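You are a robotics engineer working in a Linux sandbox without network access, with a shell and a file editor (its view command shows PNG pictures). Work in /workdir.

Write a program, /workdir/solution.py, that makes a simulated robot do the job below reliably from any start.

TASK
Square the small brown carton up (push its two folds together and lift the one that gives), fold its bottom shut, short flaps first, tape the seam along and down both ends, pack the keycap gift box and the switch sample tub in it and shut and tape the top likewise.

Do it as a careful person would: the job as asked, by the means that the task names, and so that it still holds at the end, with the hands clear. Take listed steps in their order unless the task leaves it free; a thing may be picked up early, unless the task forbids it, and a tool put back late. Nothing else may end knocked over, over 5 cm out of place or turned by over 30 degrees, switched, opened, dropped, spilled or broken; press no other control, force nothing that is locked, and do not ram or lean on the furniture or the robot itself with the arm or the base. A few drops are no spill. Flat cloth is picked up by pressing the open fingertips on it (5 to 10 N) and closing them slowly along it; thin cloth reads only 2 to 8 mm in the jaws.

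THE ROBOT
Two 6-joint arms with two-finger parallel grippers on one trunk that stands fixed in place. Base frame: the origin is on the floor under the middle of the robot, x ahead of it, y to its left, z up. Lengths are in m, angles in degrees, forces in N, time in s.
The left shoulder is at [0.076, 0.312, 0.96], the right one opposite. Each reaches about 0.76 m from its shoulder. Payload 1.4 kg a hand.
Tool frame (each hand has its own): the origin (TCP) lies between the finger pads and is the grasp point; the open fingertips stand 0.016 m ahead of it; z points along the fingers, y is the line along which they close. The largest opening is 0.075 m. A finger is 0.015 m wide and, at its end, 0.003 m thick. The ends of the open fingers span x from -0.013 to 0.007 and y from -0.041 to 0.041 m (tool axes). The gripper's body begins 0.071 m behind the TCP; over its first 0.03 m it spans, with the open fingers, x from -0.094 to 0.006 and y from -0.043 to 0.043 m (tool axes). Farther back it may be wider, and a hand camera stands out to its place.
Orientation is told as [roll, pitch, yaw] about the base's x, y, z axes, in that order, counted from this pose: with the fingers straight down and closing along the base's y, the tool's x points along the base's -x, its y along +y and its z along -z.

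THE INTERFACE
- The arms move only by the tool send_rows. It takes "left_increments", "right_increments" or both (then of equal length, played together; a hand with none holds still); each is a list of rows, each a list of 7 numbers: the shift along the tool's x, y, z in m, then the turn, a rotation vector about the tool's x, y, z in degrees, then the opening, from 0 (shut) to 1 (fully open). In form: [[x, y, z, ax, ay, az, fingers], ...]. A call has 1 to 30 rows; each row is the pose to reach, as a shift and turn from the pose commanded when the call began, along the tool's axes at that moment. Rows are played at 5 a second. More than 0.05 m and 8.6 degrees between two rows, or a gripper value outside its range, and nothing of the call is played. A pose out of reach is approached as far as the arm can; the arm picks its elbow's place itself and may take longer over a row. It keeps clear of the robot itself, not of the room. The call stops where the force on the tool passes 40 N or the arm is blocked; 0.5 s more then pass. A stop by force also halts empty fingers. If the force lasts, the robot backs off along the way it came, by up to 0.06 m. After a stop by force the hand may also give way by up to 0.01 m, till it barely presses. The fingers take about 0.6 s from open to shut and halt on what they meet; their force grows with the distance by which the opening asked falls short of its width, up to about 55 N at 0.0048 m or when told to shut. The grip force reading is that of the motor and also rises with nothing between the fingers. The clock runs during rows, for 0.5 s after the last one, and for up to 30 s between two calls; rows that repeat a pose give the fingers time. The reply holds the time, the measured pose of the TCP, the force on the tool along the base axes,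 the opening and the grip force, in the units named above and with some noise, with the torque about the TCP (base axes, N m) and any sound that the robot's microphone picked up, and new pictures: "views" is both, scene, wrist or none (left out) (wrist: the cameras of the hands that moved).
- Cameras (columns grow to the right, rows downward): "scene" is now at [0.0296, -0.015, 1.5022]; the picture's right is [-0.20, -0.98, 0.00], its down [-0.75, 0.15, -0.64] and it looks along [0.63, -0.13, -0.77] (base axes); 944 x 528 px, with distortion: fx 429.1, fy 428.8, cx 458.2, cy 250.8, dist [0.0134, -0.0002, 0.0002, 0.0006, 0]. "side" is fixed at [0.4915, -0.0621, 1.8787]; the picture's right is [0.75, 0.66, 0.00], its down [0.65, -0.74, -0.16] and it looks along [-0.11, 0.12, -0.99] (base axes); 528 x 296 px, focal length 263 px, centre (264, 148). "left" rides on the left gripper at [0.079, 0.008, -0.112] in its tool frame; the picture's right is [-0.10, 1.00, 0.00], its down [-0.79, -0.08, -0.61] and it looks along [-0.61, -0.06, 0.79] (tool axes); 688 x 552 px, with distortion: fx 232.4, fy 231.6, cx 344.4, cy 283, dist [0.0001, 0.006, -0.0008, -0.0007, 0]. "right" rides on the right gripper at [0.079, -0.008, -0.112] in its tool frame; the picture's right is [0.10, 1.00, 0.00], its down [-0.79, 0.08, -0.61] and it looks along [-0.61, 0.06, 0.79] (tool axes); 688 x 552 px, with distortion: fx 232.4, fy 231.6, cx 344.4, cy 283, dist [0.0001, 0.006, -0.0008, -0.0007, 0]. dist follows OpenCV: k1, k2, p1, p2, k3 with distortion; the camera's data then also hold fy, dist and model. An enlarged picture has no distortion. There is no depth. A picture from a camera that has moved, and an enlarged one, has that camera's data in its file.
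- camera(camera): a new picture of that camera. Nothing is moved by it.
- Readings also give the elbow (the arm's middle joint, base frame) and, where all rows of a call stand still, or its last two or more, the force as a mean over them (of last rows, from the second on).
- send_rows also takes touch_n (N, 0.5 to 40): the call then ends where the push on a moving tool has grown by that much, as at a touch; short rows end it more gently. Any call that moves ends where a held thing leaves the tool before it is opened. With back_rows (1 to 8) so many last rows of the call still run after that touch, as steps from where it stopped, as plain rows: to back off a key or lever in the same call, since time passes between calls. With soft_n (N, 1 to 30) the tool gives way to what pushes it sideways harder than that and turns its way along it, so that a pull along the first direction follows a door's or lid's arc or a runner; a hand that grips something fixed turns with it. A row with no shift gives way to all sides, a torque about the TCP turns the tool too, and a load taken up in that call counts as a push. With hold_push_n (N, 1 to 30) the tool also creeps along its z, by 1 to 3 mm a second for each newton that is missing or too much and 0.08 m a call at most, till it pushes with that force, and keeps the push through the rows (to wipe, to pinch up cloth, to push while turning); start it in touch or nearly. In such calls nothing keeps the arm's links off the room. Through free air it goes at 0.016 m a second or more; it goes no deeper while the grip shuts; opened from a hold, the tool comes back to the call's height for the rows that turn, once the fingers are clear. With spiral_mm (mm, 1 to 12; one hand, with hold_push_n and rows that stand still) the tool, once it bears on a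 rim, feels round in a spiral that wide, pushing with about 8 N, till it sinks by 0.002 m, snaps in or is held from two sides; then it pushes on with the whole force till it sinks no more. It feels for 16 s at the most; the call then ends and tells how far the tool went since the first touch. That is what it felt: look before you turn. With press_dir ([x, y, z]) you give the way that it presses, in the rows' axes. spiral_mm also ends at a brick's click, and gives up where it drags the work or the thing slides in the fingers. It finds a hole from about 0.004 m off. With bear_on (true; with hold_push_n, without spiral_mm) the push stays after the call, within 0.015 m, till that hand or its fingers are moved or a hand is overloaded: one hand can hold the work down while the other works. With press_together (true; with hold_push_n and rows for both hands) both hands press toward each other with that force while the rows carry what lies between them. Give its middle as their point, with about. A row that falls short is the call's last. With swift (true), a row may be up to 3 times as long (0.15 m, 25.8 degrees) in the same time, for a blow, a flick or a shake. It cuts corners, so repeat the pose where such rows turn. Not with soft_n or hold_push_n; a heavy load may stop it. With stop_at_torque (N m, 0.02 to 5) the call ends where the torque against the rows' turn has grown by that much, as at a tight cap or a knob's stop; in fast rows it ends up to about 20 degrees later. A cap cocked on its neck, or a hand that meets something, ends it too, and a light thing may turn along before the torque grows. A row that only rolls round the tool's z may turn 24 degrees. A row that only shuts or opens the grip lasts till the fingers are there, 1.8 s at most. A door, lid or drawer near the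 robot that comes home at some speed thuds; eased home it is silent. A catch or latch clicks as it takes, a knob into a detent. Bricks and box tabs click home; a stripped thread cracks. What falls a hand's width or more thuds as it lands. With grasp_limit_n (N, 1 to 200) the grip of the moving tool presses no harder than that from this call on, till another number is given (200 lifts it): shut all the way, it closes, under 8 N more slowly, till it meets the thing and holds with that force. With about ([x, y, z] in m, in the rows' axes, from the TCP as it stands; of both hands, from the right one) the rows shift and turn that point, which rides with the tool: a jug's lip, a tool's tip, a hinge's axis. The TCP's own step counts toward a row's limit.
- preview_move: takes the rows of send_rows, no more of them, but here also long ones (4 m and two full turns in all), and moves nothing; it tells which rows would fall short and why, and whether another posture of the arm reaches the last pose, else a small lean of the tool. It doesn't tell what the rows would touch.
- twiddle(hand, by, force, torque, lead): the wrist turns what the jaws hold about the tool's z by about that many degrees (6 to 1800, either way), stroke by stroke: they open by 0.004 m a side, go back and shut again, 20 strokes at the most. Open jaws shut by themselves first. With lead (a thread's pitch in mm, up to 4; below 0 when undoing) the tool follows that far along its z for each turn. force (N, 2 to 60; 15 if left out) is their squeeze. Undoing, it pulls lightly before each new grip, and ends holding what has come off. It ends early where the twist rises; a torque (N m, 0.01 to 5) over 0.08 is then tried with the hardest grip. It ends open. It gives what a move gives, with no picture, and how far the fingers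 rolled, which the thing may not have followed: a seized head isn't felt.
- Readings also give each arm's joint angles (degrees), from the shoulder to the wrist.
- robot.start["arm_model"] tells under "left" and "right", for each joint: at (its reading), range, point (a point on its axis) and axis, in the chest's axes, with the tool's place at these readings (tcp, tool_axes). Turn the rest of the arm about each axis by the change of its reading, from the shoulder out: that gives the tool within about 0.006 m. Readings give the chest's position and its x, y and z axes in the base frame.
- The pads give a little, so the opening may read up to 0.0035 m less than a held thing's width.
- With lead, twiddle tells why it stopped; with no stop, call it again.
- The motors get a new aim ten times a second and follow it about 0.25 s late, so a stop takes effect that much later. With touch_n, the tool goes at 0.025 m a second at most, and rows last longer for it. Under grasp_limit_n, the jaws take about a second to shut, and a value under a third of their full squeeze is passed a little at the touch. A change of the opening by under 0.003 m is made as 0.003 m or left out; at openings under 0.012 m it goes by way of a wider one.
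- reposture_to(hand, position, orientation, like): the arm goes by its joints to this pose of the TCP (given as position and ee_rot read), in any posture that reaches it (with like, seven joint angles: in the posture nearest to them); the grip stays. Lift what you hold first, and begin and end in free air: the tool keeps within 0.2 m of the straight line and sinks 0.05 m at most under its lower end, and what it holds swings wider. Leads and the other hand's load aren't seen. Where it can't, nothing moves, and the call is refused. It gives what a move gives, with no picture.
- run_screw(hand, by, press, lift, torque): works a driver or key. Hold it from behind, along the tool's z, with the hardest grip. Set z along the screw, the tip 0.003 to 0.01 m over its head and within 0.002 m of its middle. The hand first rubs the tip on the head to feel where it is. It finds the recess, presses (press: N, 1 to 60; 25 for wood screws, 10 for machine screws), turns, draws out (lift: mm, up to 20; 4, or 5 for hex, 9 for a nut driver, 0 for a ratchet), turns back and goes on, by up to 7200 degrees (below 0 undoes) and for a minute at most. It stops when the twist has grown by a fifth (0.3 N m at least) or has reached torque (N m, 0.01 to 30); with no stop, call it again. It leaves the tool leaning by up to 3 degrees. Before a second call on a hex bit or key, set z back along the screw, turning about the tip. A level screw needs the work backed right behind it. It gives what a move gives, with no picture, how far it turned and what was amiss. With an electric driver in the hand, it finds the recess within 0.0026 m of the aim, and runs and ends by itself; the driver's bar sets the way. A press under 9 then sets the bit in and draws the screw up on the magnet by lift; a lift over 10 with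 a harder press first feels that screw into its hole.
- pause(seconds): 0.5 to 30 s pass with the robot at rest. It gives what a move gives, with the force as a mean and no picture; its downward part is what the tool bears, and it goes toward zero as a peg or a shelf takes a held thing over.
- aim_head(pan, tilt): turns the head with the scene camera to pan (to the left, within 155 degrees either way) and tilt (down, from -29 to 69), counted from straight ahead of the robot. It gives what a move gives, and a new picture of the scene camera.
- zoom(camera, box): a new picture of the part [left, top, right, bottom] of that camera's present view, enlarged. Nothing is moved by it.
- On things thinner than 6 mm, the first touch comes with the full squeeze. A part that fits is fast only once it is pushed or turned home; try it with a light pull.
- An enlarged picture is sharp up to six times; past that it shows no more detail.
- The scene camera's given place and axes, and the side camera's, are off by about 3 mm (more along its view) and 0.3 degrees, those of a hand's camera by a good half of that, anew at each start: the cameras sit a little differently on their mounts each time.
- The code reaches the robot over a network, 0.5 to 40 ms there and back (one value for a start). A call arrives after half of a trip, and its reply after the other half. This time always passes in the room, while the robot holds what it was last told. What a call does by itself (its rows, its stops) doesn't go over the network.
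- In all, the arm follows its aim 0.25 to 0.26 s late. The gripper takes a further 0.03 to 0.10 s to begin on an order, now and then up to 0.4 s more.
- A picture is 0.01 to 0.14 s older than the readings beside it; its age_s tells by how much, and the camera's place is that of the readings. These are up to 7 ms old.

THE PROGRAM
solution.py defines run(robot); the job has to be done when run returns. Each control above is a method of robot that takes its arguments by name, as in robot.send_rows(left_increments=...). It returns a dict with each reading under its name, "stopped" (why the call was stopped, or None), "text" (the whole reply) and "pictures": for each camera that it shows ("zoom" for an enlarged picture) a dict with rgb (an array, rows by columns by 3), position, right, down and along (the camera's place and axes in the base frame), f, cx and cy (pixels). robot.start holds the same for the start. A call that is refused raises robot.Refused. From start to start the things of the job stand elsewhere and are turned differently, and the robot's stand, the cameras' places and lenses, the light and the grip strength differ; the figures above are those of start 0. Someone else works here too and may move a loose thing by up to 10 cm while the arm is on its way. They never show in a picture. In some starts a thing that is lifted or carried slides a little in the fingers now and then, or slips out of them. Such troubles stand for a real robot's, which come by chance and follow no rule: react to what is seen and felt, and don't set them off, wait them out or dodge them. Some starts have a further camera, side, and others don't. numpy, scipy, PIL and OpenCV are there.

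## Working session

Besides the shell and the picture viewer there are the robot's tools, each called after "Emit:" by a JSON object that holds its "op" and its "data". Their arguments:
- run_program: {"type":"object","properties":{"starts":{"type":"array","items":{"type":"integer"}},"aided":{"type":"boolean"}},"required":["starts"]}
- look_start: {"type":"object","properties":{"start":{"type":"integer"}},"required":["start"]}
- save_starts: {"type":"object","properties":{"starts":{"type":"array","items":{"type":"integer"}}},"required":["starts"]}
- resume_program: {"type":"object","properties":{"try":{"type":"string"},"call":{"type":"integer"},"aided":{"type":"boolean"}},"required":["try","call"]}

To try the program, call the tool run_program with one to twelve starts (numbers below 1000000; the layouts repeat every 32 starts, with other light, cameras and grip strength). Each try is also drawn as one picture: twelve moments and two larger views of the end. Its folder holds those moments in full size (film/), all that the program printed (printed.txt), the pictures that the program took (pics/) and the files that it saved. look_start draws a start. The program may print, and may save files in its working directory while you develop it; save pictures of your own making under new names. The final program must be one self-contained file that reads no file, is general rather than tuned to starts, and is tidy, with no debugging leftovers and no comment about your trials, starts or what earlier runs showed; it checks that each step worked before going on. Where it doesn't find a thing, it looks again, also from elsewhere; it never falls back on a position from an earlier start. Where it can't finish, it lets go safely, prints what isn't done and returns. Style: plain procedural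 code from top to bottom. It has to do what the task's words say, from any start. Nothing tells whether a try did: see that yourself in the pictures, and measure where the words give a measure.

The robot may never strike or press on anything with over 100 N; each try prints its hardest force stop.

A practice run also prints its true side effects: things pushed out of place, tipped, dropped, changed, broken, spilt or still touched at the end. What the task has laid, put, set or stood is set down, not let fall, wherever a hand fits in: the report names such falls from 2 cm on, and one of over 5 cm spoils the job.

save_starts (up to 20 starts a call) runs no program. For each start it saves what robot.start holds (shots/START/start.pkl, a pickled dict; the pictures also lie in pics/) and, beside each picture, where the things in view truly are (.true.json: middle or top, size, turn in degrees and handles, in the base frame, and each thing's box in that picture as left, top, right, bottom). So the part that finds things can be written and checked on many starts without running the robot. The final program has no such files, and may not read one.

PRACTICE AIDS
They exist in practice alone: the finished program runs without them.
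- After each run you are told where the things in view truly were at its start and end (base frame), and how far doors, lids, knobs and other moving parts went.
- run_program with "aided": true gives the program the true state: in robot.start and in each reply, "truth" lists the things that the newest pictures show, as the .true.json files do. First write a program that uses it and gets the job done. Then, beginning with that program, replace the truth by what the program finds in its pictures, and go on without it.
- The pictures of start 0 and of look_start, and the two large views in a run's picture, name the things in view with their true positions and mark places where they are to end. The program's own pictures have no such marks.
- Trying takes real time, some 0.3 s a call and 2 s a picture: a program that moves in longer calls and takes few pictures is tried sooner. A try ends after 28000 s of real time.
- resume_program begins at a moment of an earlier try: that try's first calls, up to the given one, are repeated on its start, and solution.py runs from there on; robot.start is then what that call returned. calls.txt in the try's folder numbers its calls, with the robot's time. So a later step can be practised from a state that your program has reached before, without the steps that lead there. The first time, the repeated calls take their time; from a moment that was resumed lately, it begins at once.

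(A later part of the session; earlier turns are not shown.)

```bash
cd /workdir && cat src/a_base.py
```

```text
"""Squares a flat carton up, tapes its bottom, packs two things in it and tapes its top.

Lengths are in m, angles in degrees, forces in N. All places are those that the scene camera
sees; each arm is first calibrated against that camera. A pose is (position, axes, opening).
"""
import itertools
from types import SimpleNamespace

import cv2
import numpy as np
from scipy.spatial.transform import Rotation

HANDS = ('left', 'right')
SIDE = {'left': 1, 'right': -1}
UP = np.array([0., 0., 1.])
FINGERS_DOWN = np.diag([-1., 1., -1.])
TABLE = 0.74                    # height of the table top
FREE_DEPTH = 0.345              # from the table's edge to the leaflet stands

# The carton: half spacings of its walls, their height, the flaps' length, the board's thickness.
HALF_LENGTH, HALF_WIDTH, HEIGHT, FLAP, BOARD = 0.1118, 0.0768, 0.101, 0.075, 0.0035
SIZE = {'gift box': (0.11, 0.052, 0.036), 'tub': (0.053, 0.053, 0.042), 'gun': (0.307, 0.125, 0.058)}

# The arms: joint ranges and joint stiffness (N m per degree).
LOW = np.array([-148., -88, 2, -88, 2, -118])
HIGH = np.array([173., 118, 175, 88, 178, 118])
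STIFFNESS = np.array([4.5, 4, 4, 0.18, 0.19, 0.18])

S = SimpleNamespace()           # what is known of the robot and the table


class Trouble(Exception):
    """A step did not do what it should."""


def check(good, complaint):
    if not good:
        raise Trouble(complaint)


# ---------------------------------------------------------------- geometry

def vec(*values):
    return np.array(values, float)


def unit(v):
    return v / np.linalg.norm(v)


def sin(a):
    return np.sin(np.radians(a))


def cos(a):
    return np.cos(np.radians(a))


def rx(a):
    c, s = cos(a), sin(a)
    return np.array([[1, 0, 0], [0, c, -s], [0, s, c]])


def ry(a):
    c, s = cos(a), sin(a)
    return np.array([[c, 0, s], [0, 1, 0], [-s, 0, c]])


def rz(a):
    c, s = cos(a), sin(a)
    return np.array([[c, -s, 0], [s, c, 0], [0, 0, 1]])


def turn_by(rotvec):
    return Rotation.from_rotvec(rotvec, degrees=True).as_matrix()


def turn_of(R):
    return Rotation.from_matrix(R).as_rotvec(degrees=True)


def rpy(roll, pitch, yaw):
    return rz(yaw) @ ry(pitch) @ rx(roll) @ FINGERS_DOWN


def heading(a):
    return vec(cos(a), sin(a), 0)


def bearing(v):
    return np.degrees(np.arctan2(v[1], v[0]))


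def wrap(a, period=360):
    return (a + period / 2) % period - period / 2


def axes(z, x):
    """Axes with this z, and with x as near to the given one as may be."""
    z = unit(z)
    x = unit(x - z * (x @ z))
    return np.column_stack([x, np.cross(z, x), z])


def at(thing, z):
    return vec(thing.x, thing.y, z)


def changed(thing, **values):
    return SimpleNamespace(**{**vars(thing), **values})


# ---------------------------------------------------------------- the arms

def shoulder(hand):
    return vec(0.06, 0.3 * SIDE[hand], 0.96)


def drawn_pose(hand, q):
    """The tool's pose at these joint angles, for an arm that is just as drawn."""
    s = -SIDE[hand]
    upper, fore, pitch = 90 - q[1], 103.76 - q[1] - q[2], q[1] + q[2] + q[3] - 90
    wrist = vec(0.02 + 0.264 * cos(upper) + 0.2522 * cos(fore) + 0.074 * cos(pitch), 0,
                0.264 * sin(upper) + 0.2522 * sin(fore) - 0.074 * sin(pitch))
    B = rz(s * q[0]) @ ry(pitch) @ rz(s * (90 - q[4]))
    R = axes(B[:, 0], B @ vec(0, sin(s * q[5]), -cos(s * q[5])))
    return shoulder(hand) + rz(s * q[0]) @ wrist + R @ vec(0.044, 0, 0.1664), R


def drawn_angles(hand, p, R):
    """The inverse of drawn_pose; a pose too far off gives an elbow angle below its range."""
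    s = -SIDE[hand]
    wrist = p - R @ vec(0.044, 0, 0.1664) - shoulder(hand)
    Q = rz(bearing(wrist)).T @ R
    side = np.degrees(np.arcsin(np.clip(Q[1, 2], -1, 1)))
    pitch = wrap(bearing((Q[0, 2], -Q[2, 2])) - 65) + 65
    a, b = np.hypot(*wrist[:2]) - 0.074 * cos(pitch) - 0.02, wrist[2] + 0.074 * sin(pitch)
    d = np.clip(np.hypot(a, b), 0.02, 0.516)
    q1 = 90 - bearing((a, b)) - np.degrees(np.arccos((0.264**2 + d * d - 0.2522**2) / (0.528 * d)))
    q2 = 193.76 - np.degrees(np.arccos((0.264**2 + 0.2522**2 - d * d) / (0.528 * 0.2522)))
    q2 -= 1000 * max(0, np.hypot(a, b) - d)
    x = (ry(pitch) @ rz(side)).T @ Q[:, 0]
    return vec(s * bearing(wrist), q1, q2, pitch - q1 - q2 + 90, 90 - s * side, s * bearing((-x[2], x[1])))


def pose_at(hand, q):
    """The tool's true pose at these joint readings."""
    p, R = drawn_pose(hand, q + S.error[hand][:6])
    return p + S.error[hand][6:9], R


def angles(hand, pose):
    """The joint readings at which the tool truly has this pose."""
    return drawn_angles(hand, pose[0] - S.error[hand][6:9], pose[1]) - S.error[hand][:6]


def margin(hand, *poses):
    """Least angle that the poses leave to a joint's end or to the stretched elbow."""
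    q = np.array([angles(hand, pose) for pose in poses])
    return min((q - LOW).min(), (HIGH - q).min(), q[:, 2].min() - 20)


def jacobian(hand, q):
    """Shift (m) and turn (degrees) of the tool for one degree of each joint."""
    p, R = pose_at(hand, q)
    near = [pose_at(hand, q + 0.01 * step) for step in np.eye(6)]
    return 100 * np.column_stack([np.r_[p1 - p, turn_of(R1 @ R.T)] for p1, R1 in near])


def loaded(hand, pose, *loads):
    """What to command so that the soft arm stands at the pose while it exerts (force, point) loads."""
    q = angles(hand, pose)
    wrench = sum(np.r_[np.degrees(force), np.cross(point - pose[0], force)] for force, point in loads)
    return (*pose_at(hand, q + jacobian(hand, q).T @ wrench / STIFFNESS), pose[2])


def fingertips(hand, tip, R, force=np.zeros(3), opening=0):
    """The pose that has the fingertips at tip, pushing with this force."""
    return loaded(hand, (tip - 0.016 * R[:, 2], R, opening), (force, tip))


def leaned(hand, tip, R, spare=12):
    """R, leant away from the shoulder by as little as brings the fingertips well within reach."""
    axis = unit(np.cross(tip - shoulder(hand), UP))

    def reaches(lean):
        Q = turn_by(lean * axis) @ R
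        q = angles(hand, (tip - 0.016 * Q[:, 2], Q))
        return q[2] > 20 + spare and q[3] < HIGH[3] - spare / 2

    if reaches(0):
        return R
    least, most = 0, 60
    for _ in range(9):
        lean = (least + most) / 2
        least, most = (least, lean) if reaches(lean) else (lean, most)
    return turn_by(most * axis) @ R


def shifted(pose, by=0, back=0, opening=None):
    """The pose moved by a vector and drawn back along the fingers."""
    return pose[0] + by - back * pose[1][:, 2], pose[1], pose[2] if opening is None else opening


def reading(hand):
    return np.array(S.reply[hand + '_position']), rpy(*S.reply[hand + '_ee_rot'])


def tool(hand):
    return pose_at(hand, drawn_angles(hand, *reading(hand)))


def tip_of(hand):
    p, R = tool(hand)
    return p + 0.016 * R[:, 2]


def jaws(hand):
    return S.reply[hand + '_opening']


# ---------------------------------------------------------------- moving

def call(control, **arguments):
    try:
        reply = getattr(S.robot, control)(**arguments)
    except S.robot.Refused as refusal:
        raise Trouble(f'{control} was refused: {refusal}')
    if 'left_position' in reply:
        S.reply = reply
    S.heard += str(reply.get('heard'))
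    return reply


def aim_of(hand):
    """The pose last commanded."""
    return (*pose_at(hand, drawn_angles(hand, *S.sent[hand])), S.opening[hand])


def send(rows, **options):
    """Plays rows of poses, as many for each hand."""
    for hand in rows:
        check(margin(hand, *rows[hand]) > -1, f'the {hand} hand cannot reach')
    for first in range(0, len(next(iter(rows.values()))), 30):
        increments = {}
        for hand in rows:
            p0, R0 = S.sent[hand]
            increments[hand + '_increments'] = []
            for pose in rows[hand][first:first + 30]:
                S.sent[hand] = p, R = drawn_pose(hand, angles(hand, pose))
                S.opening[hand] = pose[2]
                row = np.r_[R0.T @ (p - p0), turn_of(R0.T @ R), np.clip(pose[2], 0, 1)]
                increments[hand + '_increments'].append(row.tolist())
        reply = call('send_rows', **increments, **options)
        short = [hand for hand in rows if reply['stopped'] or hand + ' hand out of reach' in reply['text']]
        for hand in short:
            S.sent[hand] = reading(hand)
        check(not short, f"a move fell short ({reply['stopped'] or 'out of reach'})")


def move(ways, step=0.03, turn=7, **options):
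    """Moves one hand or both, in step, along straight lines through their lists of poses."""
    rows = {hand: [] for hand in ways}
    for goals in zip(*ways.values()):
        legs = [((rows[hand] or [aim_of(hand)])[-1], goal) for hand, goal in zip(ways, goals)]
        count = 1 + int(max(max(np.linalg.norm(b[0] - a[0]) / step,
                                np.linalg.norm(turn_of(b[1] @ a[1].T)) / turn) for a, b in legs))
        for hand, (a, b) in zip(ways, legs):
            rows[hand] += [(a[0] + k * (b[0] - a[0]), turn_by(k * turn_of(b[1] @ a[1].T)) @ a[1],
                            a[2] + k * (b[2] - a[2])) for k in np.arange(1, count + 1) / count]
    send(rows, **options)


def set_jaws(hand, opening, **options):
    send({hand: [shifted(aim_of(hand), opening=opening)]}, **options)


def balls(hand, pose):
    """Balls (x, y, z, radius) that stand for the hand, what it holds and the arm."""
    p, R, opening = pose
    half = 0.0375 * opening
    own = [(-0.044, 0, -0.125, 0.036), (0.085, 0, -0.118, 0.02), (0.055, 0, -0.125, 0.01), (0.025, 0, -0.132, 0.01)]
    for s in (-1, 1):
        own += [(-0.003, s * (half + 0.0015), 0.014, 0.002)] + [(x, s * 0.035, -0.086, 0.018) for x in (-0.008, -0.044, -0.08)]
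        own += [(x, s * min(0.043, half + 0.003 + 0.02 * k), 0.016 - 0.087 * k, 0)
                for k in (0.3, 0.6, 1) for x in (0.006, -0.013 - 0.081 * k)]
    own = np.array(own + S.load[hand])
    q = angles(hand, pose)
    fore, pitch = 103.76 - q[1] - q[2], q[1] + q[2] + q[3] - 90
    elbow = vec(0.02 + 0.264 * sin(q[1]), 0, 0.264 * cos(q[1]))
    wrist = elbow + 0.2522 * vec(cos(fore), 0, sin(fore))
    bend = elbow + 0.06 * vec(cos(fore + 76), 0, sin(fore + 76))
    arm = [(*(wrist + ry(pitch) @ vec(0.074, 0, z)), 0.041) for z in (0, 0.05)] + [(*elbow, 0.055)]
    arm += [(*(bend + k * (wrist - bend)), 0.043) for k in np.linspace(0, 1, 7)]
    arm = np.array(arm + [(*(k * elbow), 0.042) for k in (0.5, 0.67, 0.83)])
    return np.vstack([np.c_[p + own[:, :3] @ R.T, own[:, 3]],
                      np.c_[shoulder(hand) + arm[:, :3] @ rz(-SIDE[hand] * q[0]).T, arm[:, 3]]])


def gap_between(a, b):
    return (np.linalg.norm(a[:, None, :3] - b[None, :, :3], axis=2) - a[:, None, 3] - b[None, :, 3]).min()


def gap_to_block(a, middle, yaw, half):
    d = abs((a[:, :3] - middle) @ rz(yaw)) - half
    return (np.linalg.norm(np.maximum(d, 0), axis=1) + np.minimum(d.max(axis=1), 0) - a[:, 3]).min()


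def block_of(name):
    """A block (middle, yaw, half size) round one of the things on the table."""
    thing = S.things[name]
    if name != 'carton':
        return at(thing, TABLE + SIZE[name][2] / 2), thing.yaw, np.array(SIZE[name]) / 2
    corners = np.vstack(carton_faces(thing)) @ rz(thing.yaw)
    return rz(thing.yaw) @ (corners.max(axis=0) + corners.min(axis=0)) / 2, thing.yaw, np.ptp(corners, axis=0) / 2


def blocks(but=()):
    """The table, the leaflet stands, the robot's plate and post, and the loose things."""
    low = max([S.edge + FREE_DEPTH] + [thing.x + 0.045 for thing in S.things.values()])
    steps = ((S.edge, 0.66, TABLE), (low, TABLE, 0.8), (low + 0.025, 0.8, 0.87), (S.edge + 0.395, 0.87, 0.965), (S.edge + 0.38, 0.965, 1.005))
    fixed = [(vec(x + 0.5, 0, (foot + top) / 2), 0, vec(0.5, 2, (top - foot) / 2)) for x, foot, top in steps]
    fixed += [(vec(0, 0, 0.85), 0, vec(0.155, 0.41, 0.043)), (vec(-0.042, 0, 1.3), 0, vec(0.027, 0.027, 0.4))]
    return fixed + [block_of(name) for name in S.things if name not in but]


def other(hand):
    return HANDS[hand == 'left']


def travel(hand, goal, but=()):
    """Takes the hand to the goal by its joints, clear of the room and of the other arm."""
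    check(margin(hand, goal) > 0, f'the {hand} hand cannot reach')
    start, obstacles, other_arm = aim_of(hand), blocks(but), balls(other(hand), aim_of(other(hand)))
    ends = [angles(hand, start), angles(hand, goal)]

    def clearance(pose):
        a = balls(hand, (*pose[:2], max(start[2], goal[2])))
        return min(gap_between(a, other_arm) - 0.02, *(gap_to_block(a, *block) for block in obstacles))

    tight = [(pose[0], clearance(pose) - 0.003) for pose in (start, goal)]

    def free(q0, q1):
        poses = (pose_at(hand, q) for q in np.linspace(q0, q1, int(abs(q1 - q0).max() / 4) + 2)[1:])
        return all(clearance(pose) > min(0.03, *(gap + 0.15 * np.linalg.norm(pose[0] - p) for p, gap in tight))
                   and margin(hand, pose) > -1 for pose in poses)

    way = ends if free(*ends) else None
    trees, chance = [[ends[0]], [ends[1]]], np.random.default_rng(0)
    for i in range(400):
        if way is not None:
            break
        k = i % 2
        q = ends[k] + (0.3 + 0.01 * i) * (vec(0, -18, 4, 0, 0, 0) + chance.normal(size=6) * vec(10, 12, 15, 15, 12, 8))
        q = np.clip(q, np.maximum(LOW + 6, [-90, -90, 26, -90, 0, -180]), HIGH - 6)
        if free(ends[k], q):
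            trees[k].append(q)
            way = next(([ends[k], q, far, ends[1 - k]][::1 - 2 * k] for far in trees[1 - k][:8] if free(q, far)), None)
    check(way is not None, f'there is no free way for the {hand} hand')
    rows = []
    for q0, q1 in zip(way, way[1:]):
        pace = max(np.linalg.norm((jacobian(hand, q) @ (q1 - q0) / vec(*[0.04] * 3, *[7.5] * 3)).reshape(2, 3), axis=1).max()
                   for q in np.linspace(q0, q1, 5))
        rows += [pose_at(hand, q) for q in np.linspace(q0, q1, int(pace) + 2)[1:]]
    send({hand: [(*pose, np.interp(i, [-1, min(2, len(rows) - 1)], [start[2], goal[2]])) for i, pose in enumerate(rows)]})
    if not S.load[hand] and np.linalg.norm(tool(hand)[0] - goal[0]) > 0.006:
        S.sent[hand] = reading(hand)
        move({hand: [goal]}, step=0.01)


def park(*hands):
    """Takes the hands out of the scene camera's way."""
    for hand in hands:
        goal = vec(0.17, 0.58 * SIDE[hand], 1.03), rpy(0, -10, 65 * SIDE[hand]), S.opening[hand]
        if np.linalg.norm(aim_of(hand)[0] - goal[0]) > 0.03:
            travel(hand, goal)



def stand_by(*hands):
    """Takes the hands up and aside, clear of the carton."""
    for hand in hands:
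        if SIDE[hand] * aim_of(hand)[0][1] < 0.39 or aim_of(hand)[0][2] < 1:
            travel(hand, (vec(0.3, 0.42 * SIDE[hand], 1.02), rpy(0, -12, 15 * SIDE[hand]), S.opening[hand]))
```

```bash
cd /workdir && sed -n 165,200p src/c_steps.py && cat src/d_tape.py src/e_run.py
```

```text
# ---------------------------------------------------------------- squaring the carton up

def slide_to(carton, goal):
    """Two fingertips on top of the flat or shut carton slide it over the table; it trails them a little."""
    top, spread = (TABLE + 0.012, vec(0, 0.12, 0)) if carton.lying else (hinge(carton, 'far')[0][2] + 0.002, vec(0.04, 0.08, 0))
    over = 1.05 if carton.lying else 1.2

    def on_top(hand, k, up=0, force=0):
        Y = rz(carton.yaw + k * (goal.yaw - carton.yaw))
        tip = (1 - k) * at(carton, top + up) + k * at(goal, top + up) + SIDE[hand] * Y @ spread
        out = heading(bearing(tip - shoulder(hand)))
        R = leaned(hand, tip, axes(0.3 * (out - SIDE[hand] * Y[:, 1]) - UP, -out), 14)
        return fingertips(hand, tip - 0.005 * R[:, 0], R, -force * UP)

    for hand in HANDS:
        travel(hand, on_top(hand, 0, 0.03))
    check_unmoved('carton')
    move({hand: [on_top(hand, 0, 0, 4)] for hand in HANDS}, step=0.006)
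    move({hand: [on_top(hand, k, 0, 4) for k in np.linspace(0, over, 12)] for hand in HANDS}, step=0.008, turn=3)
    move({hand: [on_top(hand, over, 0.04)] for hand in HANDS}, step=0.01)
    S.things['carton'] = goal
    stand_by(*HANDS)


def fold_line(carton):
    """Of a lying carton: the middle of its left lower crease, and the way along its lower wall."""
    right = -heading(carton.yaw + 90)
    return at(carton, TABLE) - (0.11 + 0.075 * cos(carton.shear)) * right, right


def rising_fold(crease, right, shear):
    """Where the right fold is when the walls have opened so far."""
    return crease + (0.22 + 0.15 * cos(shear)) * right + (BOARD + 0.15 * sin(shear)) * UP


# ---------------------------------------------------------------- the tape gun

# The grip for taping, in the gun's axes: the hand's camera is toward the roller.
GUN_GRIP, GUN_HAND = vec(-0.045, -0.0175, 0), rpy(0, -20, 0) @ rz(180)
GUN_WEIGHT, GUN_BALANCE = 3.6, vec(0.035, -0.003, 0)


def gun_pose(roller, G, force=0 * UP, weight=GUN_WEIGHT):
    """The right hand's pose that has the roller here, pushing with this force; G has the gun's axes."""
    return loaded('right', (roller + G @ (GUN_GRIP - ROLLER), G @ GUN_HAND, 0),
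                  (weight * UP, roller + G @ (GUN_BALANCE - ROLLER)), (force, roller))


def on_gun(gun, point):
    return at(gun, TABLE + SIZE['gun'][2] / 2) + rz(gun.yaw) @ point


def steering_grip(gun):
    """A grip with the hand's camera away from the roller, leaning so far that it reaches the gun's own place."""
    def grip(gun, lean):
        return on_gun(gun, vec(-0.07, -0.0175, -0.003)), rpy(0, -lean, gun.yaw), 0.6

    home = S.gun_home or gun
    return grip(gun, next((lean for lean in range(28, 48, 4) if margin('right', grip(home, lean), shifted(grip(home, lean), 0.06 * UP)) > 8), 48))


def taping_grip(gun):
    return on_gun(gun, GUN_GRIP), rz(gun.yaw) @ GUN_HAND, 0.6


def grip_gun(grip_of):
    """Takes hold of the lying gun's handle, after a last look from just above it."""
    for _ in range(4):
        gun = S.things['gun']
        travel('right', shifted(grip_of(gun), 0.06 * UP))
        S.things['gun'] = sighting('gun', 'right') or sighting('gun') or gun
        if apart(S.things['gun'], gun) < 0.012:
            break
    gun = S.things['gun']
    move({'right': [shifted(grip_of(gun), 0.04 * UP), grip_of(gun)]}, step=0.015)
    shut_on('right', 'the tape gun', 200, 0.014, 0.026)
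    return gun


def leave_gun():
    release('right', 0.6)
    move({'right': [shifted(aim_of('right'), back=0.07)]})


def steer_gun(gun, goal):
    """Slides the gun, held by its handle, over the table."""
    rolls = [on_gun(thing, ROLL) for thing in (gun, goal)]
    way = []
    for k in np.linspace(0, 1, 12):
        yaw = gun.yaw + k * (goal.yaw - gun.yaw)
        x, y, _ = rolls[0] + k * (rolls[1] - rolls[0]) - rz(yaw) @ ROLL
        way.append(shifted(steering_grip(changed(gun, x=x, y=y, yaw=yaw)), 0.003 * UP * (k < 1), opening=0))
    move({'right': way})
    S.things['gun'] = goal
    leave_gun()
    stand_by('right')
    gun = find('gun')
    check(apart(gun, goal) < 0.025 and abs(gun.yaw - goal.yaw) < 12, 'the tape gun did not come along')


def ready_gun():
    """Turns the gun on the table so that the hand can take it the way it is used."""
    find('gun')
    gun = grip_gun(steering_grip)
    S.gun_home = S.gun_home or gun
    roll = vec(min(0.5, S.edge + 0.19), on_gun(gun, ROLL)[1], 0)

    def turned(yaw):
        x, y, _ = roll - rz(yaw) @ ROLL
        return changed(gun, x=x, y=y, yaw=yaw)

    def worth(goal):
        return min(12, margin('right', steering_grip(goal), taping_grip(goal), shifted(taping_grip(goal), 0.09 * UP))) - 0.01 * goal.yaw

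    steer_gun(gun, max(map(turned, range(30, 100, 5)), key=worth))


def take_gun():
    gun = grip_gun(taping_grip)
    body = [(ROLLER + z * UP, 0.013) for z in (-0.018, 0.018)] + [(ROLL + 0.03 * heading(a), 0.027) for a in range(0, 360, 60)]
    body += [(vec(x, -0.0175, 0), 0.015) for x in (-0.14, -0.1)]
    take_along('right', 'gun', [np.r_[on_gun(gun, point), radius] for point, radius in body])
    move({'right': [gun_pose(on_gun(gun, ROLLER) + 0.08 * UP, rz(gun.yaw))]}, step=0.015)


def lay_gun_down():
    gun = S.things['gun']
    roller, G = on_gun(gun, ROLLER), rz(gun.yaw)
    travel('right', gun_pose(roller + 0.08 * UP, G), but=['gun'])
    move({'right': [gun_pose(roller + 0.012 * UP, G)]}, step=0.015)
    move({'right': [gun_pose(roller, G, weight=0)]}, step=0.004)
    leave_gun()


def put_gun_back():
    find('gun')
    steer_gun(grip_gun(steering_grip), S.gun_home)


def tape_seam(carton):
    """Rolls the tape up the right end, along the seam and down the left end, and cuts it there."""
    Q, top = rz(carton.yaw + 90), at(carton, hinge(carton, 'far')[0][2] + 0.002)
    end, bias = 0.1255, np.zeros(3)

    def pose(x, z, tilt, force=(0, 0)):
        G = Q @ ry(tilt) @ np.array([[0, -1, 0], [0, 0, 1], [-1, 0, 0]])
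        return gun_pose(top + Q @ (vec(x, 0, z) + bias), G, Q @ vec(force[0], 0, force[1]))

    def roll_to(x, z, tilt, force=(0, 0), tries=1, near=0.005):
        """Brings the roller to x along the seam and z above the top; what it trails is made up for."""
        free = vec(force[0] == 0, 1, force[1] == 0)
        for _ in range(tries):
            move({'right': [pose(x, z, tilt, force)]}, step=0.006, turn=3)
            p, R = tool('right')
            miss = free * (vec(x, 0, z) - Q.T @ (p + R @ GUN_HAND.T @ (ROLLER - GUN_GRIP) - top))
            bias[:] = np.clip(bias + 0.6 * miss, -0.03, 0.03) * (0.5 + 0.5 * free)
            if abs(miss).max() < near:
                break

    def tape_came(where):
        check('rip' in S.heard, f'no tape was laid {where}')
        S.heard = ''

    travel('right', pose(-end - 0.012, 0.03, 8), but=['gun'])
    roll_to(-end - 0.012, 0.02, 5)
    roll_to(-end - 0.012, -0.055, 2, tries=2)
    S.heard = ''
    roll_to(-end, -0.055, 0, (5, 0))
    roll_to(-end, -0.02, 0, (5, 0))
    roll_to(-end, -0.012, 0, (1.2, 0))
    tape_came('on the first end')
    roll_to(-end, 0.014, 0, (0.6, 0), tries=4)
    roll_to(-0.1, 0.012, 0, (0, -0.7), tries=3, near=0.008)
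    for x in (-0.085, -0.04, 0):
        roll_to(x, 0.012, 0, (0, -6))
    tape_came('on the seam')
    move({'left': [astride_seam(carton, 0.5, 0.012), shifted(astride_seam(carton, 0.3, 0.03), 0.03 * Q[:, 0])]}, step=0.01)
    travel('left', beside_seam(carton, 0.025), but=['gun'])
    move({'left': [beside_seam(carton, 0, 14)]}, step=0.008)
    for x, tilt in ((0.04, 15), (0.07, 35), (0.09, 48)):
        roll_to(x, 0.012, tilt, (0, -6))
    roll_to(0.106, 0.012, 50, (0, -6), tries=2, near=0.004)
    roll_to(0.108, 0.012, 50, (0, -2))
    tape_came("on the seam's second half")
    roll_to(end, 0, 50, (-0.5, -0.5))
    roll_to(end, -0.008, 50, (-1.5, 0), tries=2, near=0.004)
    for z, tilt in ((-0.008, 50), (-0.03, 50), (-0.048, 47)):
        roll_to(end, z, tilt, (-5, 0))
    laid = 'rip' in S.heard
    for tilt in (41, 35, 29, 22):
        roll_to(end, -0.058, tilt, (-5, 0))
        if 'snap' in S.heard:
            break
    roll_to(end + 0.015, -0.058, tilt)
    move({'right': [pose(end + 0.018, -0.04, 40), pose(end + 0.018, 0.05, 35)]}, step=0.015)
    move({'left': [beside_seam(carton, 0.05)]}, step=0.01)
    check(laid, 'no tape was laid on the second end')
    check('snap' in S.heard, 'the tape was not cut')


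def shut_and_tape():
    fold_long_flaps()
    take_gun()
    tape_seam(S.things['carton'])
    lay_gun_down()
    stand_by(*HANDS)
    carton = find('carton', far=(20, 95), near=(20, 95))
    check(min(carton.far, carton.near) > 80, 'the tape does not hold the flaps')


# ---------------------------------------------------------------- turning the carton over

def on_end(hand, pivot, yaw, gap, squeeze=0, weight=0):
    """Shut fingertips on an end wall, on the axis through the pivot."""
    lean, swing, turn = (-45, 15, -30) if hand == 'left' else (42, 30, 70)
    inward = -SIDE[hand] * heading(yaw + 90)
    tip = pivot - (0.1135 + gap) * inward
    R = leaned(hand, tip, axes(rz(yaw) @ ry(-swing) @ rx(lean) @ -UP, -heading(yaw)) @ rz(turn), 8)
    return fingertips(hand, tip - 0.007 * np.sign(R[:, 0] @ inward) * R[:, 0], R, squeeze * inward + weight * UP)


def tip_over():
    """Lifts the carton between two fingertips, so that it swings round, and lays it down with its open end toward the robot."""
    carton = find('carton')
    goal = changed(carton, x=work_place()['x'], y=-0.04, yaw=10)
    if abs(carton.yaw - goal.yaw) > 12:
        slide_to(carton, goal)
        carton = find('carton')
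    start = at(carton, TABLE + 0.104) - 0.025 * heading(carton.yaw)
    end = vec(max(0.45, S.edge + 0.085), -0.03, TABLE + 0.103)
    high = end + vec(-0.04, 0, 0.063)

    def carried(a, b, yaws, count):
        send({hand: [on_end(hand, a + k * (b - a), np.interp(k, [0, 1], yaws), gap, 5, 0.45) for k in np.arange(1, count + 1) / count]
              for hand in HANDS})

    for hand in HANDS:
        travel(hand, on_end(hand, start + 0.02 * UP, carton.yaw, 0.04))
    check_unmoved('carton')
    move({hand: [on_end(hand, start, carton.yaw, 0.012)] for hand in HANDS}, step=0.02)
    gap = 0
    for _ in range(5):
        move({hand: [on_end(hand, start, carton.yaw, gap, 5)] for hand in HANDS}, step=0.005)
        slack = np.mean([(on_end(hand, start, carton.yaw, gap)[0] - tool(hand)[0]) @ heading(carton.yaw + 90) * SIDE[hand] for hand in HANDS])
        gap -= slack
        if slack < 0.002:
            break
    check(gap > -0.015, 'the fingertips do not meet the carton')
    carried(start, high, (carton.yaw, goal.yaw), 30)
    call('pause', seconds=3)
    carried(high, end, (goal.yaw, goal.yaw), 12)
    move({hand: [on_end(hand, end, goal.yaw, 0.012), on_end(hand, end + 0.03 * UP, goal.yaw, 0.05)] for hand in HANDS}, step=0.008)
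    x, y, _ = end + 0.024 * heading(goal.yaw)
    S.things['carton'] = changed(goal, x=x, y=y, lying=True, sealed=True, shear=90, **dict.fromkeys(FLAPS, 0))
    stand_by(*HANDS)


# ---------------------------------------------------------------- packing

def pack(name, across, lean):
    """Lowers an item down the carton's middle and sets it on the floor, so far across."""
    drag_to(work_place())
    carton = find('carton', **dict.fromkeys(FLAPS, (-20, 20)))
    find(name)
    pick_up(name, (0, -4, 4), (0,) if name == 'tub' else (0, -4, 4))
    floor = at(carton, TABLE + 2 * BOARD + SIZE[name][2] - 0.012)

    def plan(turn):
        R = turn_by(-lean * heading(carton.yaw + 90)) @ rpy(0, 0, carton.yaw + turn)
        way = [floor + z * UP + x * heading(carton.yaw) for x, z in ((0, 0.19), (0, 0.12), (0, 0.05), (across, 0.045), (across, 0.01), (across, 0.001))]
        return [(p, leaned('left', p + 0.016 * R[:, 2], R, 10), 0) for p in way]

    poses = max(plan(90), plan(-90), key=lambda poses: margin('left', *poses))
    travel('left', poses[0], but=[name])
    check_unmoved('carton')
    move({'left': poses[1:-1]}, step=0.012)
    move({'left': poses[-1:]}, step=0.004)
    check(jaws('left') > 0.045, f'the {name} has slipped out')
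    release('left', 0.82)
    del S.things[name]
    move({'left': [shifted(pose, opening=0.82) for pose in poses[-3::-1]]}, step=0.015)
    stand_by('left')


def pack_gift_box():
    pack('gift box', 0.037, 5)


def pack_tub():
    pack('tub', -0.032, 0)
# ---------------------------------------------------------------- the job

STEPS = (('looking round', survey),
         ('making room', make_room),
         ('squaring the carton up', square_up),
         ('standing the carton bottom up', stand_up),
         ("folding the bottom's short flaps", fold_short_flaps),
         ('turning the carton for taping', turn_for_taping),
         ('turning the tape gun', ready_gun),
         ('shutting and taping the bottom', shut_and_tape),
         ('tipping the carton over', tip_over),
         ('standing the carton upright', stand_up),
         ('packing the gift box', pack_gift_box),
         ('packing the tub', pack_tub),
         ("folding the top's short flaps", fold_short_flaps),
         ('turning the carton for taping', turn_for_taping),
         ('shutting and taping the top', shut_and_tape),
         ('putting the tape gun back', put_gun_back))


def let_go():
    """Sets down what the hands hold and takes them away."""
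    for hand in HANDS:
        try:
            S.sent[hand] = reading(hand)
            if S.held[hand] and jaws(hand) > 0.001:
                if S.held[hand] == 'gun':
                    move({hand: [shifted(aim_of(hand), 0.08 * UP)]}, step=0.01)
                    lay_gun_down()
                else:
                    p, R, _ = aim_of(hand)
                    drop = min(p[2] + R[2] @ ball[:3] for ball in S.load[hand]) - TABLE
                    move({hand: [shifted(aim_of(hand), -max(drop, 0) * UP)]}, step=0.01)
        except Trouble as trouble:
            print(f'While setting down: {trouble}.')
        try:
            if S.held[hand] or jaws(hand) > 0.001:
                release(hand, max(S.opening[hand], 0.82))
            move({hand: [shifted(aim_of(hand), 0.02 * UP, 0.05)]}, step=0.015)
            stand_by(hand)
        except Trouble as trouble:
            print(f'While taking the {hand} hand away: {trouble}.')


def attempt(words, step):
    for S.tries in range(3):
        try:
            step()
            return True
        except Trouble as trouble:
            print(f'While {words}: {trouble}.')
            let_go()
    return False


def begin(robot):
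    S.robot, S.reply, S.heard, S.things, S.edge, S.gun_home = robot, robot.start, '', {}, 0.2, None
    S.error = {hand: np.zeros(14) for hand in HANDS}
    S.sent = {hand: reading(hand) for hand in HANDS}
    S.opening = {hand: min(1, jaws(hand) / 0.075) for hand in HANDS}
    S.held, S.load = dict.fromkeys(HANDS), {hand: [] for hand in HANDS}


def run(robot):
    begin(robot)
    for done, (words, step) in enumerate(STEPS):
        if not attempt(words, step):
            print('Not done: ' + ', '.join(words for words, _ in STEPS[done:]) + '.')
            return
    print('The carton is packed and taped shut.')
```

```bash
cd /workdir && grep -n "def \|^[A-Z_]* =" src/b_vision.py && sed -n '/^def hinge/,/^def gun/p' src/b_vision.py | head -70 && sed -n '/^def altered/,/^def solve_error/p' src/b_vision.py
```

```text
3:FLAPS = ('far', 'left', 'near', 'right')
7:TINTS = {'card': (0.015, 0.05, 0.1), 'green': (-0.26, -0.03, 0.09),
11:def carton_frame(carton):
18:def hinge(carton, flap):
27:def carton_faces(carton):
44:def disc(middle, radius):
48:def model(name, thing):
68:def project(picture, points):
80:def colours(picture, blur):
86:def lookup(image, uv):
91:def ground(xs, ys):
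95:def studied(picture):
112:def likeness(picture, tint):
120:def samples(picture, faces, reach):
147:def agreement(picture, name, thing, reach, shifts=np.zeros((1, 3))):
160:def altered(thing, key, value):
167:def refined(picture, name, thing, free, reaches):
189:def fit(picture, name, guess, window, turn, spans={}):
211:def plain_to_see(name, thing):
216:def table_edge(picture):
225:def scene_picture(point, half):
243:def wrist_picture(hand):
251:def corrected(hand, picture, slack=np.zeros(6)):
260:def sighting(name, hand=None, turn=16, **spans):
268:def find(name, **spans):
284:def apart(a, b):
288:def check_unmoved(name):
297:def from_above(picture, points):
304:def detail(image, shown):
308:    def blur(a, size):
316:def mismatch(view, points, seen, shown):
332:def solve_error(hand, views, scene):
362:def viewpoints(hand, count=8):
def hinge(carton, flap):
    """The middle of a flap's crease and the way toward the carton's inside."""
    middle, M = carton_frame(carton)
    across, s = vec(sin(carton.shear), -cos(carton.shear), 0), 1 if flap in ('far', 'left') else -1
    if flap in ('far', 'near'):
        return middle + M @ (s * HALF_WIDTH * across + HEIGHT / 2 * UP), -s * M[:, 0]
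    return middle + M @ vec(0, s * HALF_LENGTH, HEIGHT / 2 - 0.004), -s * M @ np.cross(UP, across)


def carton_faces(carton):
    """Inner and outer faces of the four walls and the eight flaps."""
    middle, M = carton_frame(carton)
    a, b = 0.075 * vec(sin(carton.shear), -cos(carton.shear), 0), vec(0, 0.11, 0)
    panels = []
    for flap, centre, along in zip(FLAPS, (a, b, -a, -b), (b, -a, -b, a)):
        out = unit(vec(along[1], -along[0], 0))
        centre, crease = centre + BOARD / 2 * out, HEIGHT / 2 - 0.004 * (flap in ('left', 'right'))
        panels.append((centre - crease * UP, along, 2 * crease * UP, out))
        for up, angle in ((UP, getattr(carton, flap)), (-UP, 90 * carton.sealed)):
            c, s = cos(angle), sin(angle)
            panels.append((centre + crease * up, along - 0.0025 * unit(along), 0.076 * (c * up - s * out), c * out + s * up))
    foot, along, rise, out = np.array(panels).transpose(1, 0, 2)
    quads = np.stack([foot - along, foot + along, foot + along + rise, foot - along + rise], axis=1)
    return middle + np.concatenate([quads + s * BOARD / 2 * out[:, None] for s in (1, -1)]) @ M.T


def disc(middle, radius):
    return [middle + radius * heading(a) for a in np.arange(0, 360, 22.5)]


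def model(name, thing):
    """The thing's faces (an array of flat polygons) and the tint that they should show."""
    if name == 'carton':
        return carton_faces(thing), 'card'
    corners = np.array([[-1, -1, 0], [1, -1, 0], [1, 1, 0], [-1, 1, 0]])
    if name == 'gift box':
        foot = corners * SIZE[name] / 2
        top = foot + SIZE[name][2] * UP
        faces, tint = [top] + [[foot[i - 1], foot[i], top[i], top[i - 1]] for i in range(4)], 'green'
    elif name == 'tub':
        faces, tint = [disc(SIZE[name][2] * UP, SIZE[name][0] / 2)], 'white'
    else:
        grip = vec(-0.0895, -0.0155, 0.046) + corners * vec(0.0635, 0.01, 0)
        handle = np.vstack([np.linspace(grip[i - 1], grip[i], 4, endpoint=False) for i in range(4)])
        faces, tint = [handle, disc(ROLL + 0.055 * UP, 0.0375), disc(ROLLER + 0.057 * UP, 0.012)], 'teal'
    return at(thing, TABLE) + np.array(faces) @ rz(thing.yaw).T, tint


# ---------------------------------------------------------------- seeing

def project(picture, points):
    d = points - picture['position']
    depth = np.maximum(d @ picture['along'], 0.01)
    x, y = np.clip(d @ picture['right'] / depth, -4, 4), np.clip(d @ picture['down'] / depth, -4, 4)
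    if picture.get('dist') is not None:
        k1, k2, p1, p2, k3 = picture['dist']
        r2 = x * x + y * y
        gain = 1 + r2 * (k1 + r2 * (k2 + r2 * k3))
        x, y = x * gain + 2 * p1 * x * y + p2 * (r2 + 2 * x * x), y * gain + p1 * (r2 + 2 * y * y) + 2 * p2 * x * y
    return np.stack([picture['cx'] + picture['f'] * x, picture['cy'] + picture.get('fy', picture['f']) * y], axis=-1)


def colours(picture, blur):
    """Brightness and the two tints, as logarithms."""
    red, green, blue = cv2.split(np.log(cv2.GaussianBlur(picture['rgb'].astype(np.float32), (0, 0), blur) + 4))
    return np.dstack([green, red - green, green - blue])


def lookup(image, uv):
    """Row and column of the pixels at uv; what is outside falls on the border."""
def altered(thing, key, value):
    """The thing with one measure changed; the shear leaves the upper wall, which is best seen, in its place."""
    slide = 0.075 * (cos(value) - cos(thing.shear)) if key == 'shear' else 0
    x, y, _ = at(thing, 0) + slide * heading(thing.yaw + 90)
    return changed(thing, **{'x': x, 'y': y, key: value})


def refined(picture, name, thing, free, reaches):
    """Climbs to the best values of the thing's free measures."""
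    pixel = np.linalg.norm(at(thing, TABLE) - picture['position']) / picture['f']
    lever = {'x': 1, 'y': 1, 'yaw': np.radians(SIZE.get(name, (0.25,))[0] / 2)}
    for reach in reaches:
        best = agreement(picture, name, thing, reach)[0][0]
        for _ in range(6):
            before = best
            for key in free:
                step = 0.4 * reach * pixel / lever.get(key, np.radians(FLAP))
                for s in (step, -step):
                    trial = altered(thing, key, getattr(thing, key) + s)
                    score = agreement(picture, name, trial, reach)[0][0]
                    if score > best:
                        thing, best = trial, score
                        break
            if best == before:
                break
    score, in_view, edges, colour = (v[0] for v in agreement(picture, name, thing, 2))
    return changed(thing, score=score, in_view=in_view, edges=edges, colour=colour)


def fit(picture, name, guess, window, turn, spans={}):
    """The thing's best pose within a window (x, y) and a turn of the guess; spans has its other measures' ranges."""
    pixel = np.linalg.norm(at(guess, TABLE) - picture['position']) / picture['f']
    pitch = 0.01 if name == 'carton' else 0.006
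    shifts = ground(*(np.arange(-(w // pitch), w // pitch + 1) * pitch for w in window)).reshape(-1, 3) * vec(1, 1, 0)
    trials = []
    shapes = [guess] + [changed(guess, shear=shear) for shear in np.arange(*spans.get('shear', (0, 0)), 8)]
    for shape, by in itertools.product(shapes, np.linspace(-turn, turn, 1 + 2 * int(turn / (8 if name == 'gift box' else 4)))):
        scores = agreement(picture, name, changed(shape, yaw=guess.yaw + by), 0.7 * pitch / pixel, shifts)[0]
        x, y, _ = at(guess, 0) + shifts[scores.argmax()]
        trials.append(changed(shape, x=x, y=y, yaw=guess.yaw + by, score=scores.max()))
    pose = ('x', 'y') + ('yaw',) * (turn > 0) + ('shear',) * ('shear' in spans)
    trials = [refined(picture, name, trial, pose, (5, 3)) for trial in sorted(trials, key=lambda t: -t.score)[:4]]
    thing = max(trials, key=lambda t: t.score)
    for reach in (4, 2):
        for key, (low, high) in spans.items():
            trials = [altered(thing, key, value) for value in np.arange(low, high, reach)]
            thing = max(trials + [thing], key=lambda t: agreement(picture, name, t, reach)[0][0])
        thing = refined(picture, name, thing, dict.fromkeys(pose + tuple(spans)), (reach, reach / 2))
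    return thing


def plain_to_see(name, thing):
    edges, colour = (0.38, 0.7) if name == 'carton' else (0.6, 0.5)
    return thing.in_view > 0.4 and thing.edges > edges and thing.colour > colour


def table_edge(picture):
    """How far ahead the table begins: the farthest long step from its dark side up to its top."""
    xs = np.arange(0.2, 0.5, 0.001)
    light = colours(picture, 1.0)[lookup(picture['rgb'], project(picture, ground(xs, np.arange(-0.5, 0.5, 0.01))))][..., 0]
    steps = np.flatnonzero(np.percentile(light[6:] - light[:-6], 55, axis=1) > 0.25)
    check(len(steps), "the table's edge is not to be seen")
    return xs[steps[-1]]


def scene_picture(point, half):
    """An enlarged picture of the scene camera that reaches so far to either side of the point."""
    height, width = S.head['rgb'].shape[:2]
    dx = min(width / 2, half * S.head['f'] / np.linalg.norm(point - S.head['position']))
    span = vec(dx, dx * height / width)
    middle = np.clip(project(S.head, point), span, vec(width, height) - span)
    picture = call('zoom', camera='scene', box=np.r_[middle - span, middle + span].tolist())['pictures']['zoom']
    shown = np.pad(np.ones(np.array(picture['rgb'].shape[:2]) - 6, np.uint8), 3)
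    for hand in HANDS:
        arm = balls(hand, (*tool(hand), S.opening[hand]))
        spots = project(picture, arm[:, :3]).astype(np.int32)
        radii = (arm[:, 3] + 0.006) * picture['f'] / np.linalg.norm(arm[:, :3] - picture['position'], axis=1)
        cv2.fillConvexPoly(shown, cv2.convexHull(spots[:24]), 0)
        for spot, radius in zip(spots.tolist(), radii):
            cv2.circle(shown, spot, int(radius), 0, -1)
    return {**picture, 'shown': shown}


def wrist_picture(hand):
    """A picture of the hand's camera; what the hand itself covers does not count as shown."""
    picture = call('camera', camera=hand)['pictures'][hand]
    v, u = np.indices(np.array(picture['rgb'].shape[:2]) - 6)
    shown = (v < 235) | (abs(u - 344) > np.interp(v, [235, 350, 440, 470], [100, 215, 200, 140]))
    return {**picture, 'shown': np.pad(np.uint8(shown), 3), 'reading': reading(hand)}


def corrected(hand, picture, slack=np.zeros(6)):
    """A wrist camera's picture with the camera where it truly was."""
    (p0, R0), error = picture['reading'], S.error[hand]
    p, R = pose_at(hand, drawn_angles(hand, p0, R0))
    p, R = p + slack[:3] + R @ error[9:12], turn_by(slack[3:] + np.r_[error[12:], 0]) @ R
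    turned = {key: R @ R0.T @ picture[key] for key in ('right', 'down', 'along')}
    return {**picture, **turned, 'position': p + R @ R0.T @ (picture['position'] - p0), 'tool': p}


def sighting(name, hand=None, turn=16, **spans):
    """The thing as the scene camera or a hand's camera shows it near where it is believed to be, else None."""
    guess = S.things[name]
    picture = corrected(hand, wrist_picture(hand)) if hand else scene_picture(at(guess, TABLE + 0.05), 0.42)
    thing = fit(studied(picture), name, guess, (0.115, 0.115), {'tub': 0, 'gift box': 88}.get(name, turn), spans)
    return thing if plain_to_see(name, thing) else None


def find(name, **spans):
    """Looks for a thing with the scene camera; failing that, again with the arms away, then with a hand's camera."""
    thing = sighting(name, **spans)
    if thing is None or thing.in_view < 0.6:
        park(*HANDS)
        thing = sighting(name, turn=48, **spans)
    if thing is None:
        hand = HANDS[int(S.things[name].y < 0)]
        way = bearing(at(S.things[name], 0) - shoulder(hand))
        travel(hand, (shoulder(hand) + 0.27 * heading(way) + 0.05 * UP, rpy(0, -8, way), S.opening[hand]))
        thing = sighting(name, hand, turn=48, **spans)
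    check(thing, f'the {name} is not to be seen')
    S.things[name] = thing
    return thing


def apart(a, b):
    return np.hypot(a.x - b.x, a.y - b.y)


def check_unmoved(name):
    thing = sighting(name)
    if thing and apart(thing, S.things[name]) > 0.012:
        S.things[name] = thing
        raise Trouble(f'the {name} has been moved')


# ---------------------------------------------------------------- calibrating the arms

def from_above(picture, points):
    """The picture laid onto a grid of points, and where it has something to show."""
    uv, rays = project(picture, points), points - picture['position']
    shown = (picture['shown'][lookup(picture['rgb'], uv)] > 0) & (-rays[..., 2] > 0.3 * np.linalg.norm(rays, axis=2))
    return cv2.remap(picture['colours'], np.float32(uv), None, cv2.INTER_LINEAR) * np.float32([1, 3, 2]), shown


def detail(image, shown):
    """The image's detail of a few pixels' size, with its contrast evened out."""
    weight = np.float32(shown)[..., None]

    def blur(a, size):
        a, w = (cv2.GaussianBlur(b, (0, 0), size).reshape(b.shape) for b in (a * weight, weight))
        return a / (w + 1e-4)

    band = blur(image, 1.6) - blur(image, 5)
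    return band / np.sqrt(blur((band * band).sum(axis=2, keepdims=True), 7) + 0.0004)


def mismatch(view, points, seen, shown):
    """Normal equations for the shift and turn that lay a wrist picture on the scene camera's, and how well they match."""
    image, both = from_above(view, points)
    both &= shown
    a, b = detail(seen, both), detail(image, both)
    use = cv2.erode(np.uint8(both), np.ones((5, 5), np.uint8)) > 0
    use[1::2] = False
    slope = np.stack(np.gradient(a + b, axis=(0, 1)), axis=3)[use] / (2 * (points[1, 0, 0] - points[0, 0, 0]))
    rays = (points[use] - view['position'])[:, None]
    moved = np.eye(6)[:, :3] + np.cross(np.radians(np.eye(6)[:, 3:]), (points[use] - view['tool'])[:, None])
    weight = 0.6 / (1 + cv2.GaussianBlur(((a - b)**2).sum(axis=2), (0, 0), 4)[use, None] / 0.3)
    J = (weight[..., None] * slope @ (moved - rays * moved[..., 2:] / rays[..., 2:])[..., :2].transpose(0, 2, 1)).reshape(-1, 6)
    a, b = a[use], b[use]
    return J.T @ J, J.T @ (weight * (b - a)).ravel(), (a * b).sum() / np.sqrt((a * a).sum() * (b * b).sum() + 1e-9)


def solve_error(hand, views, scene):
```

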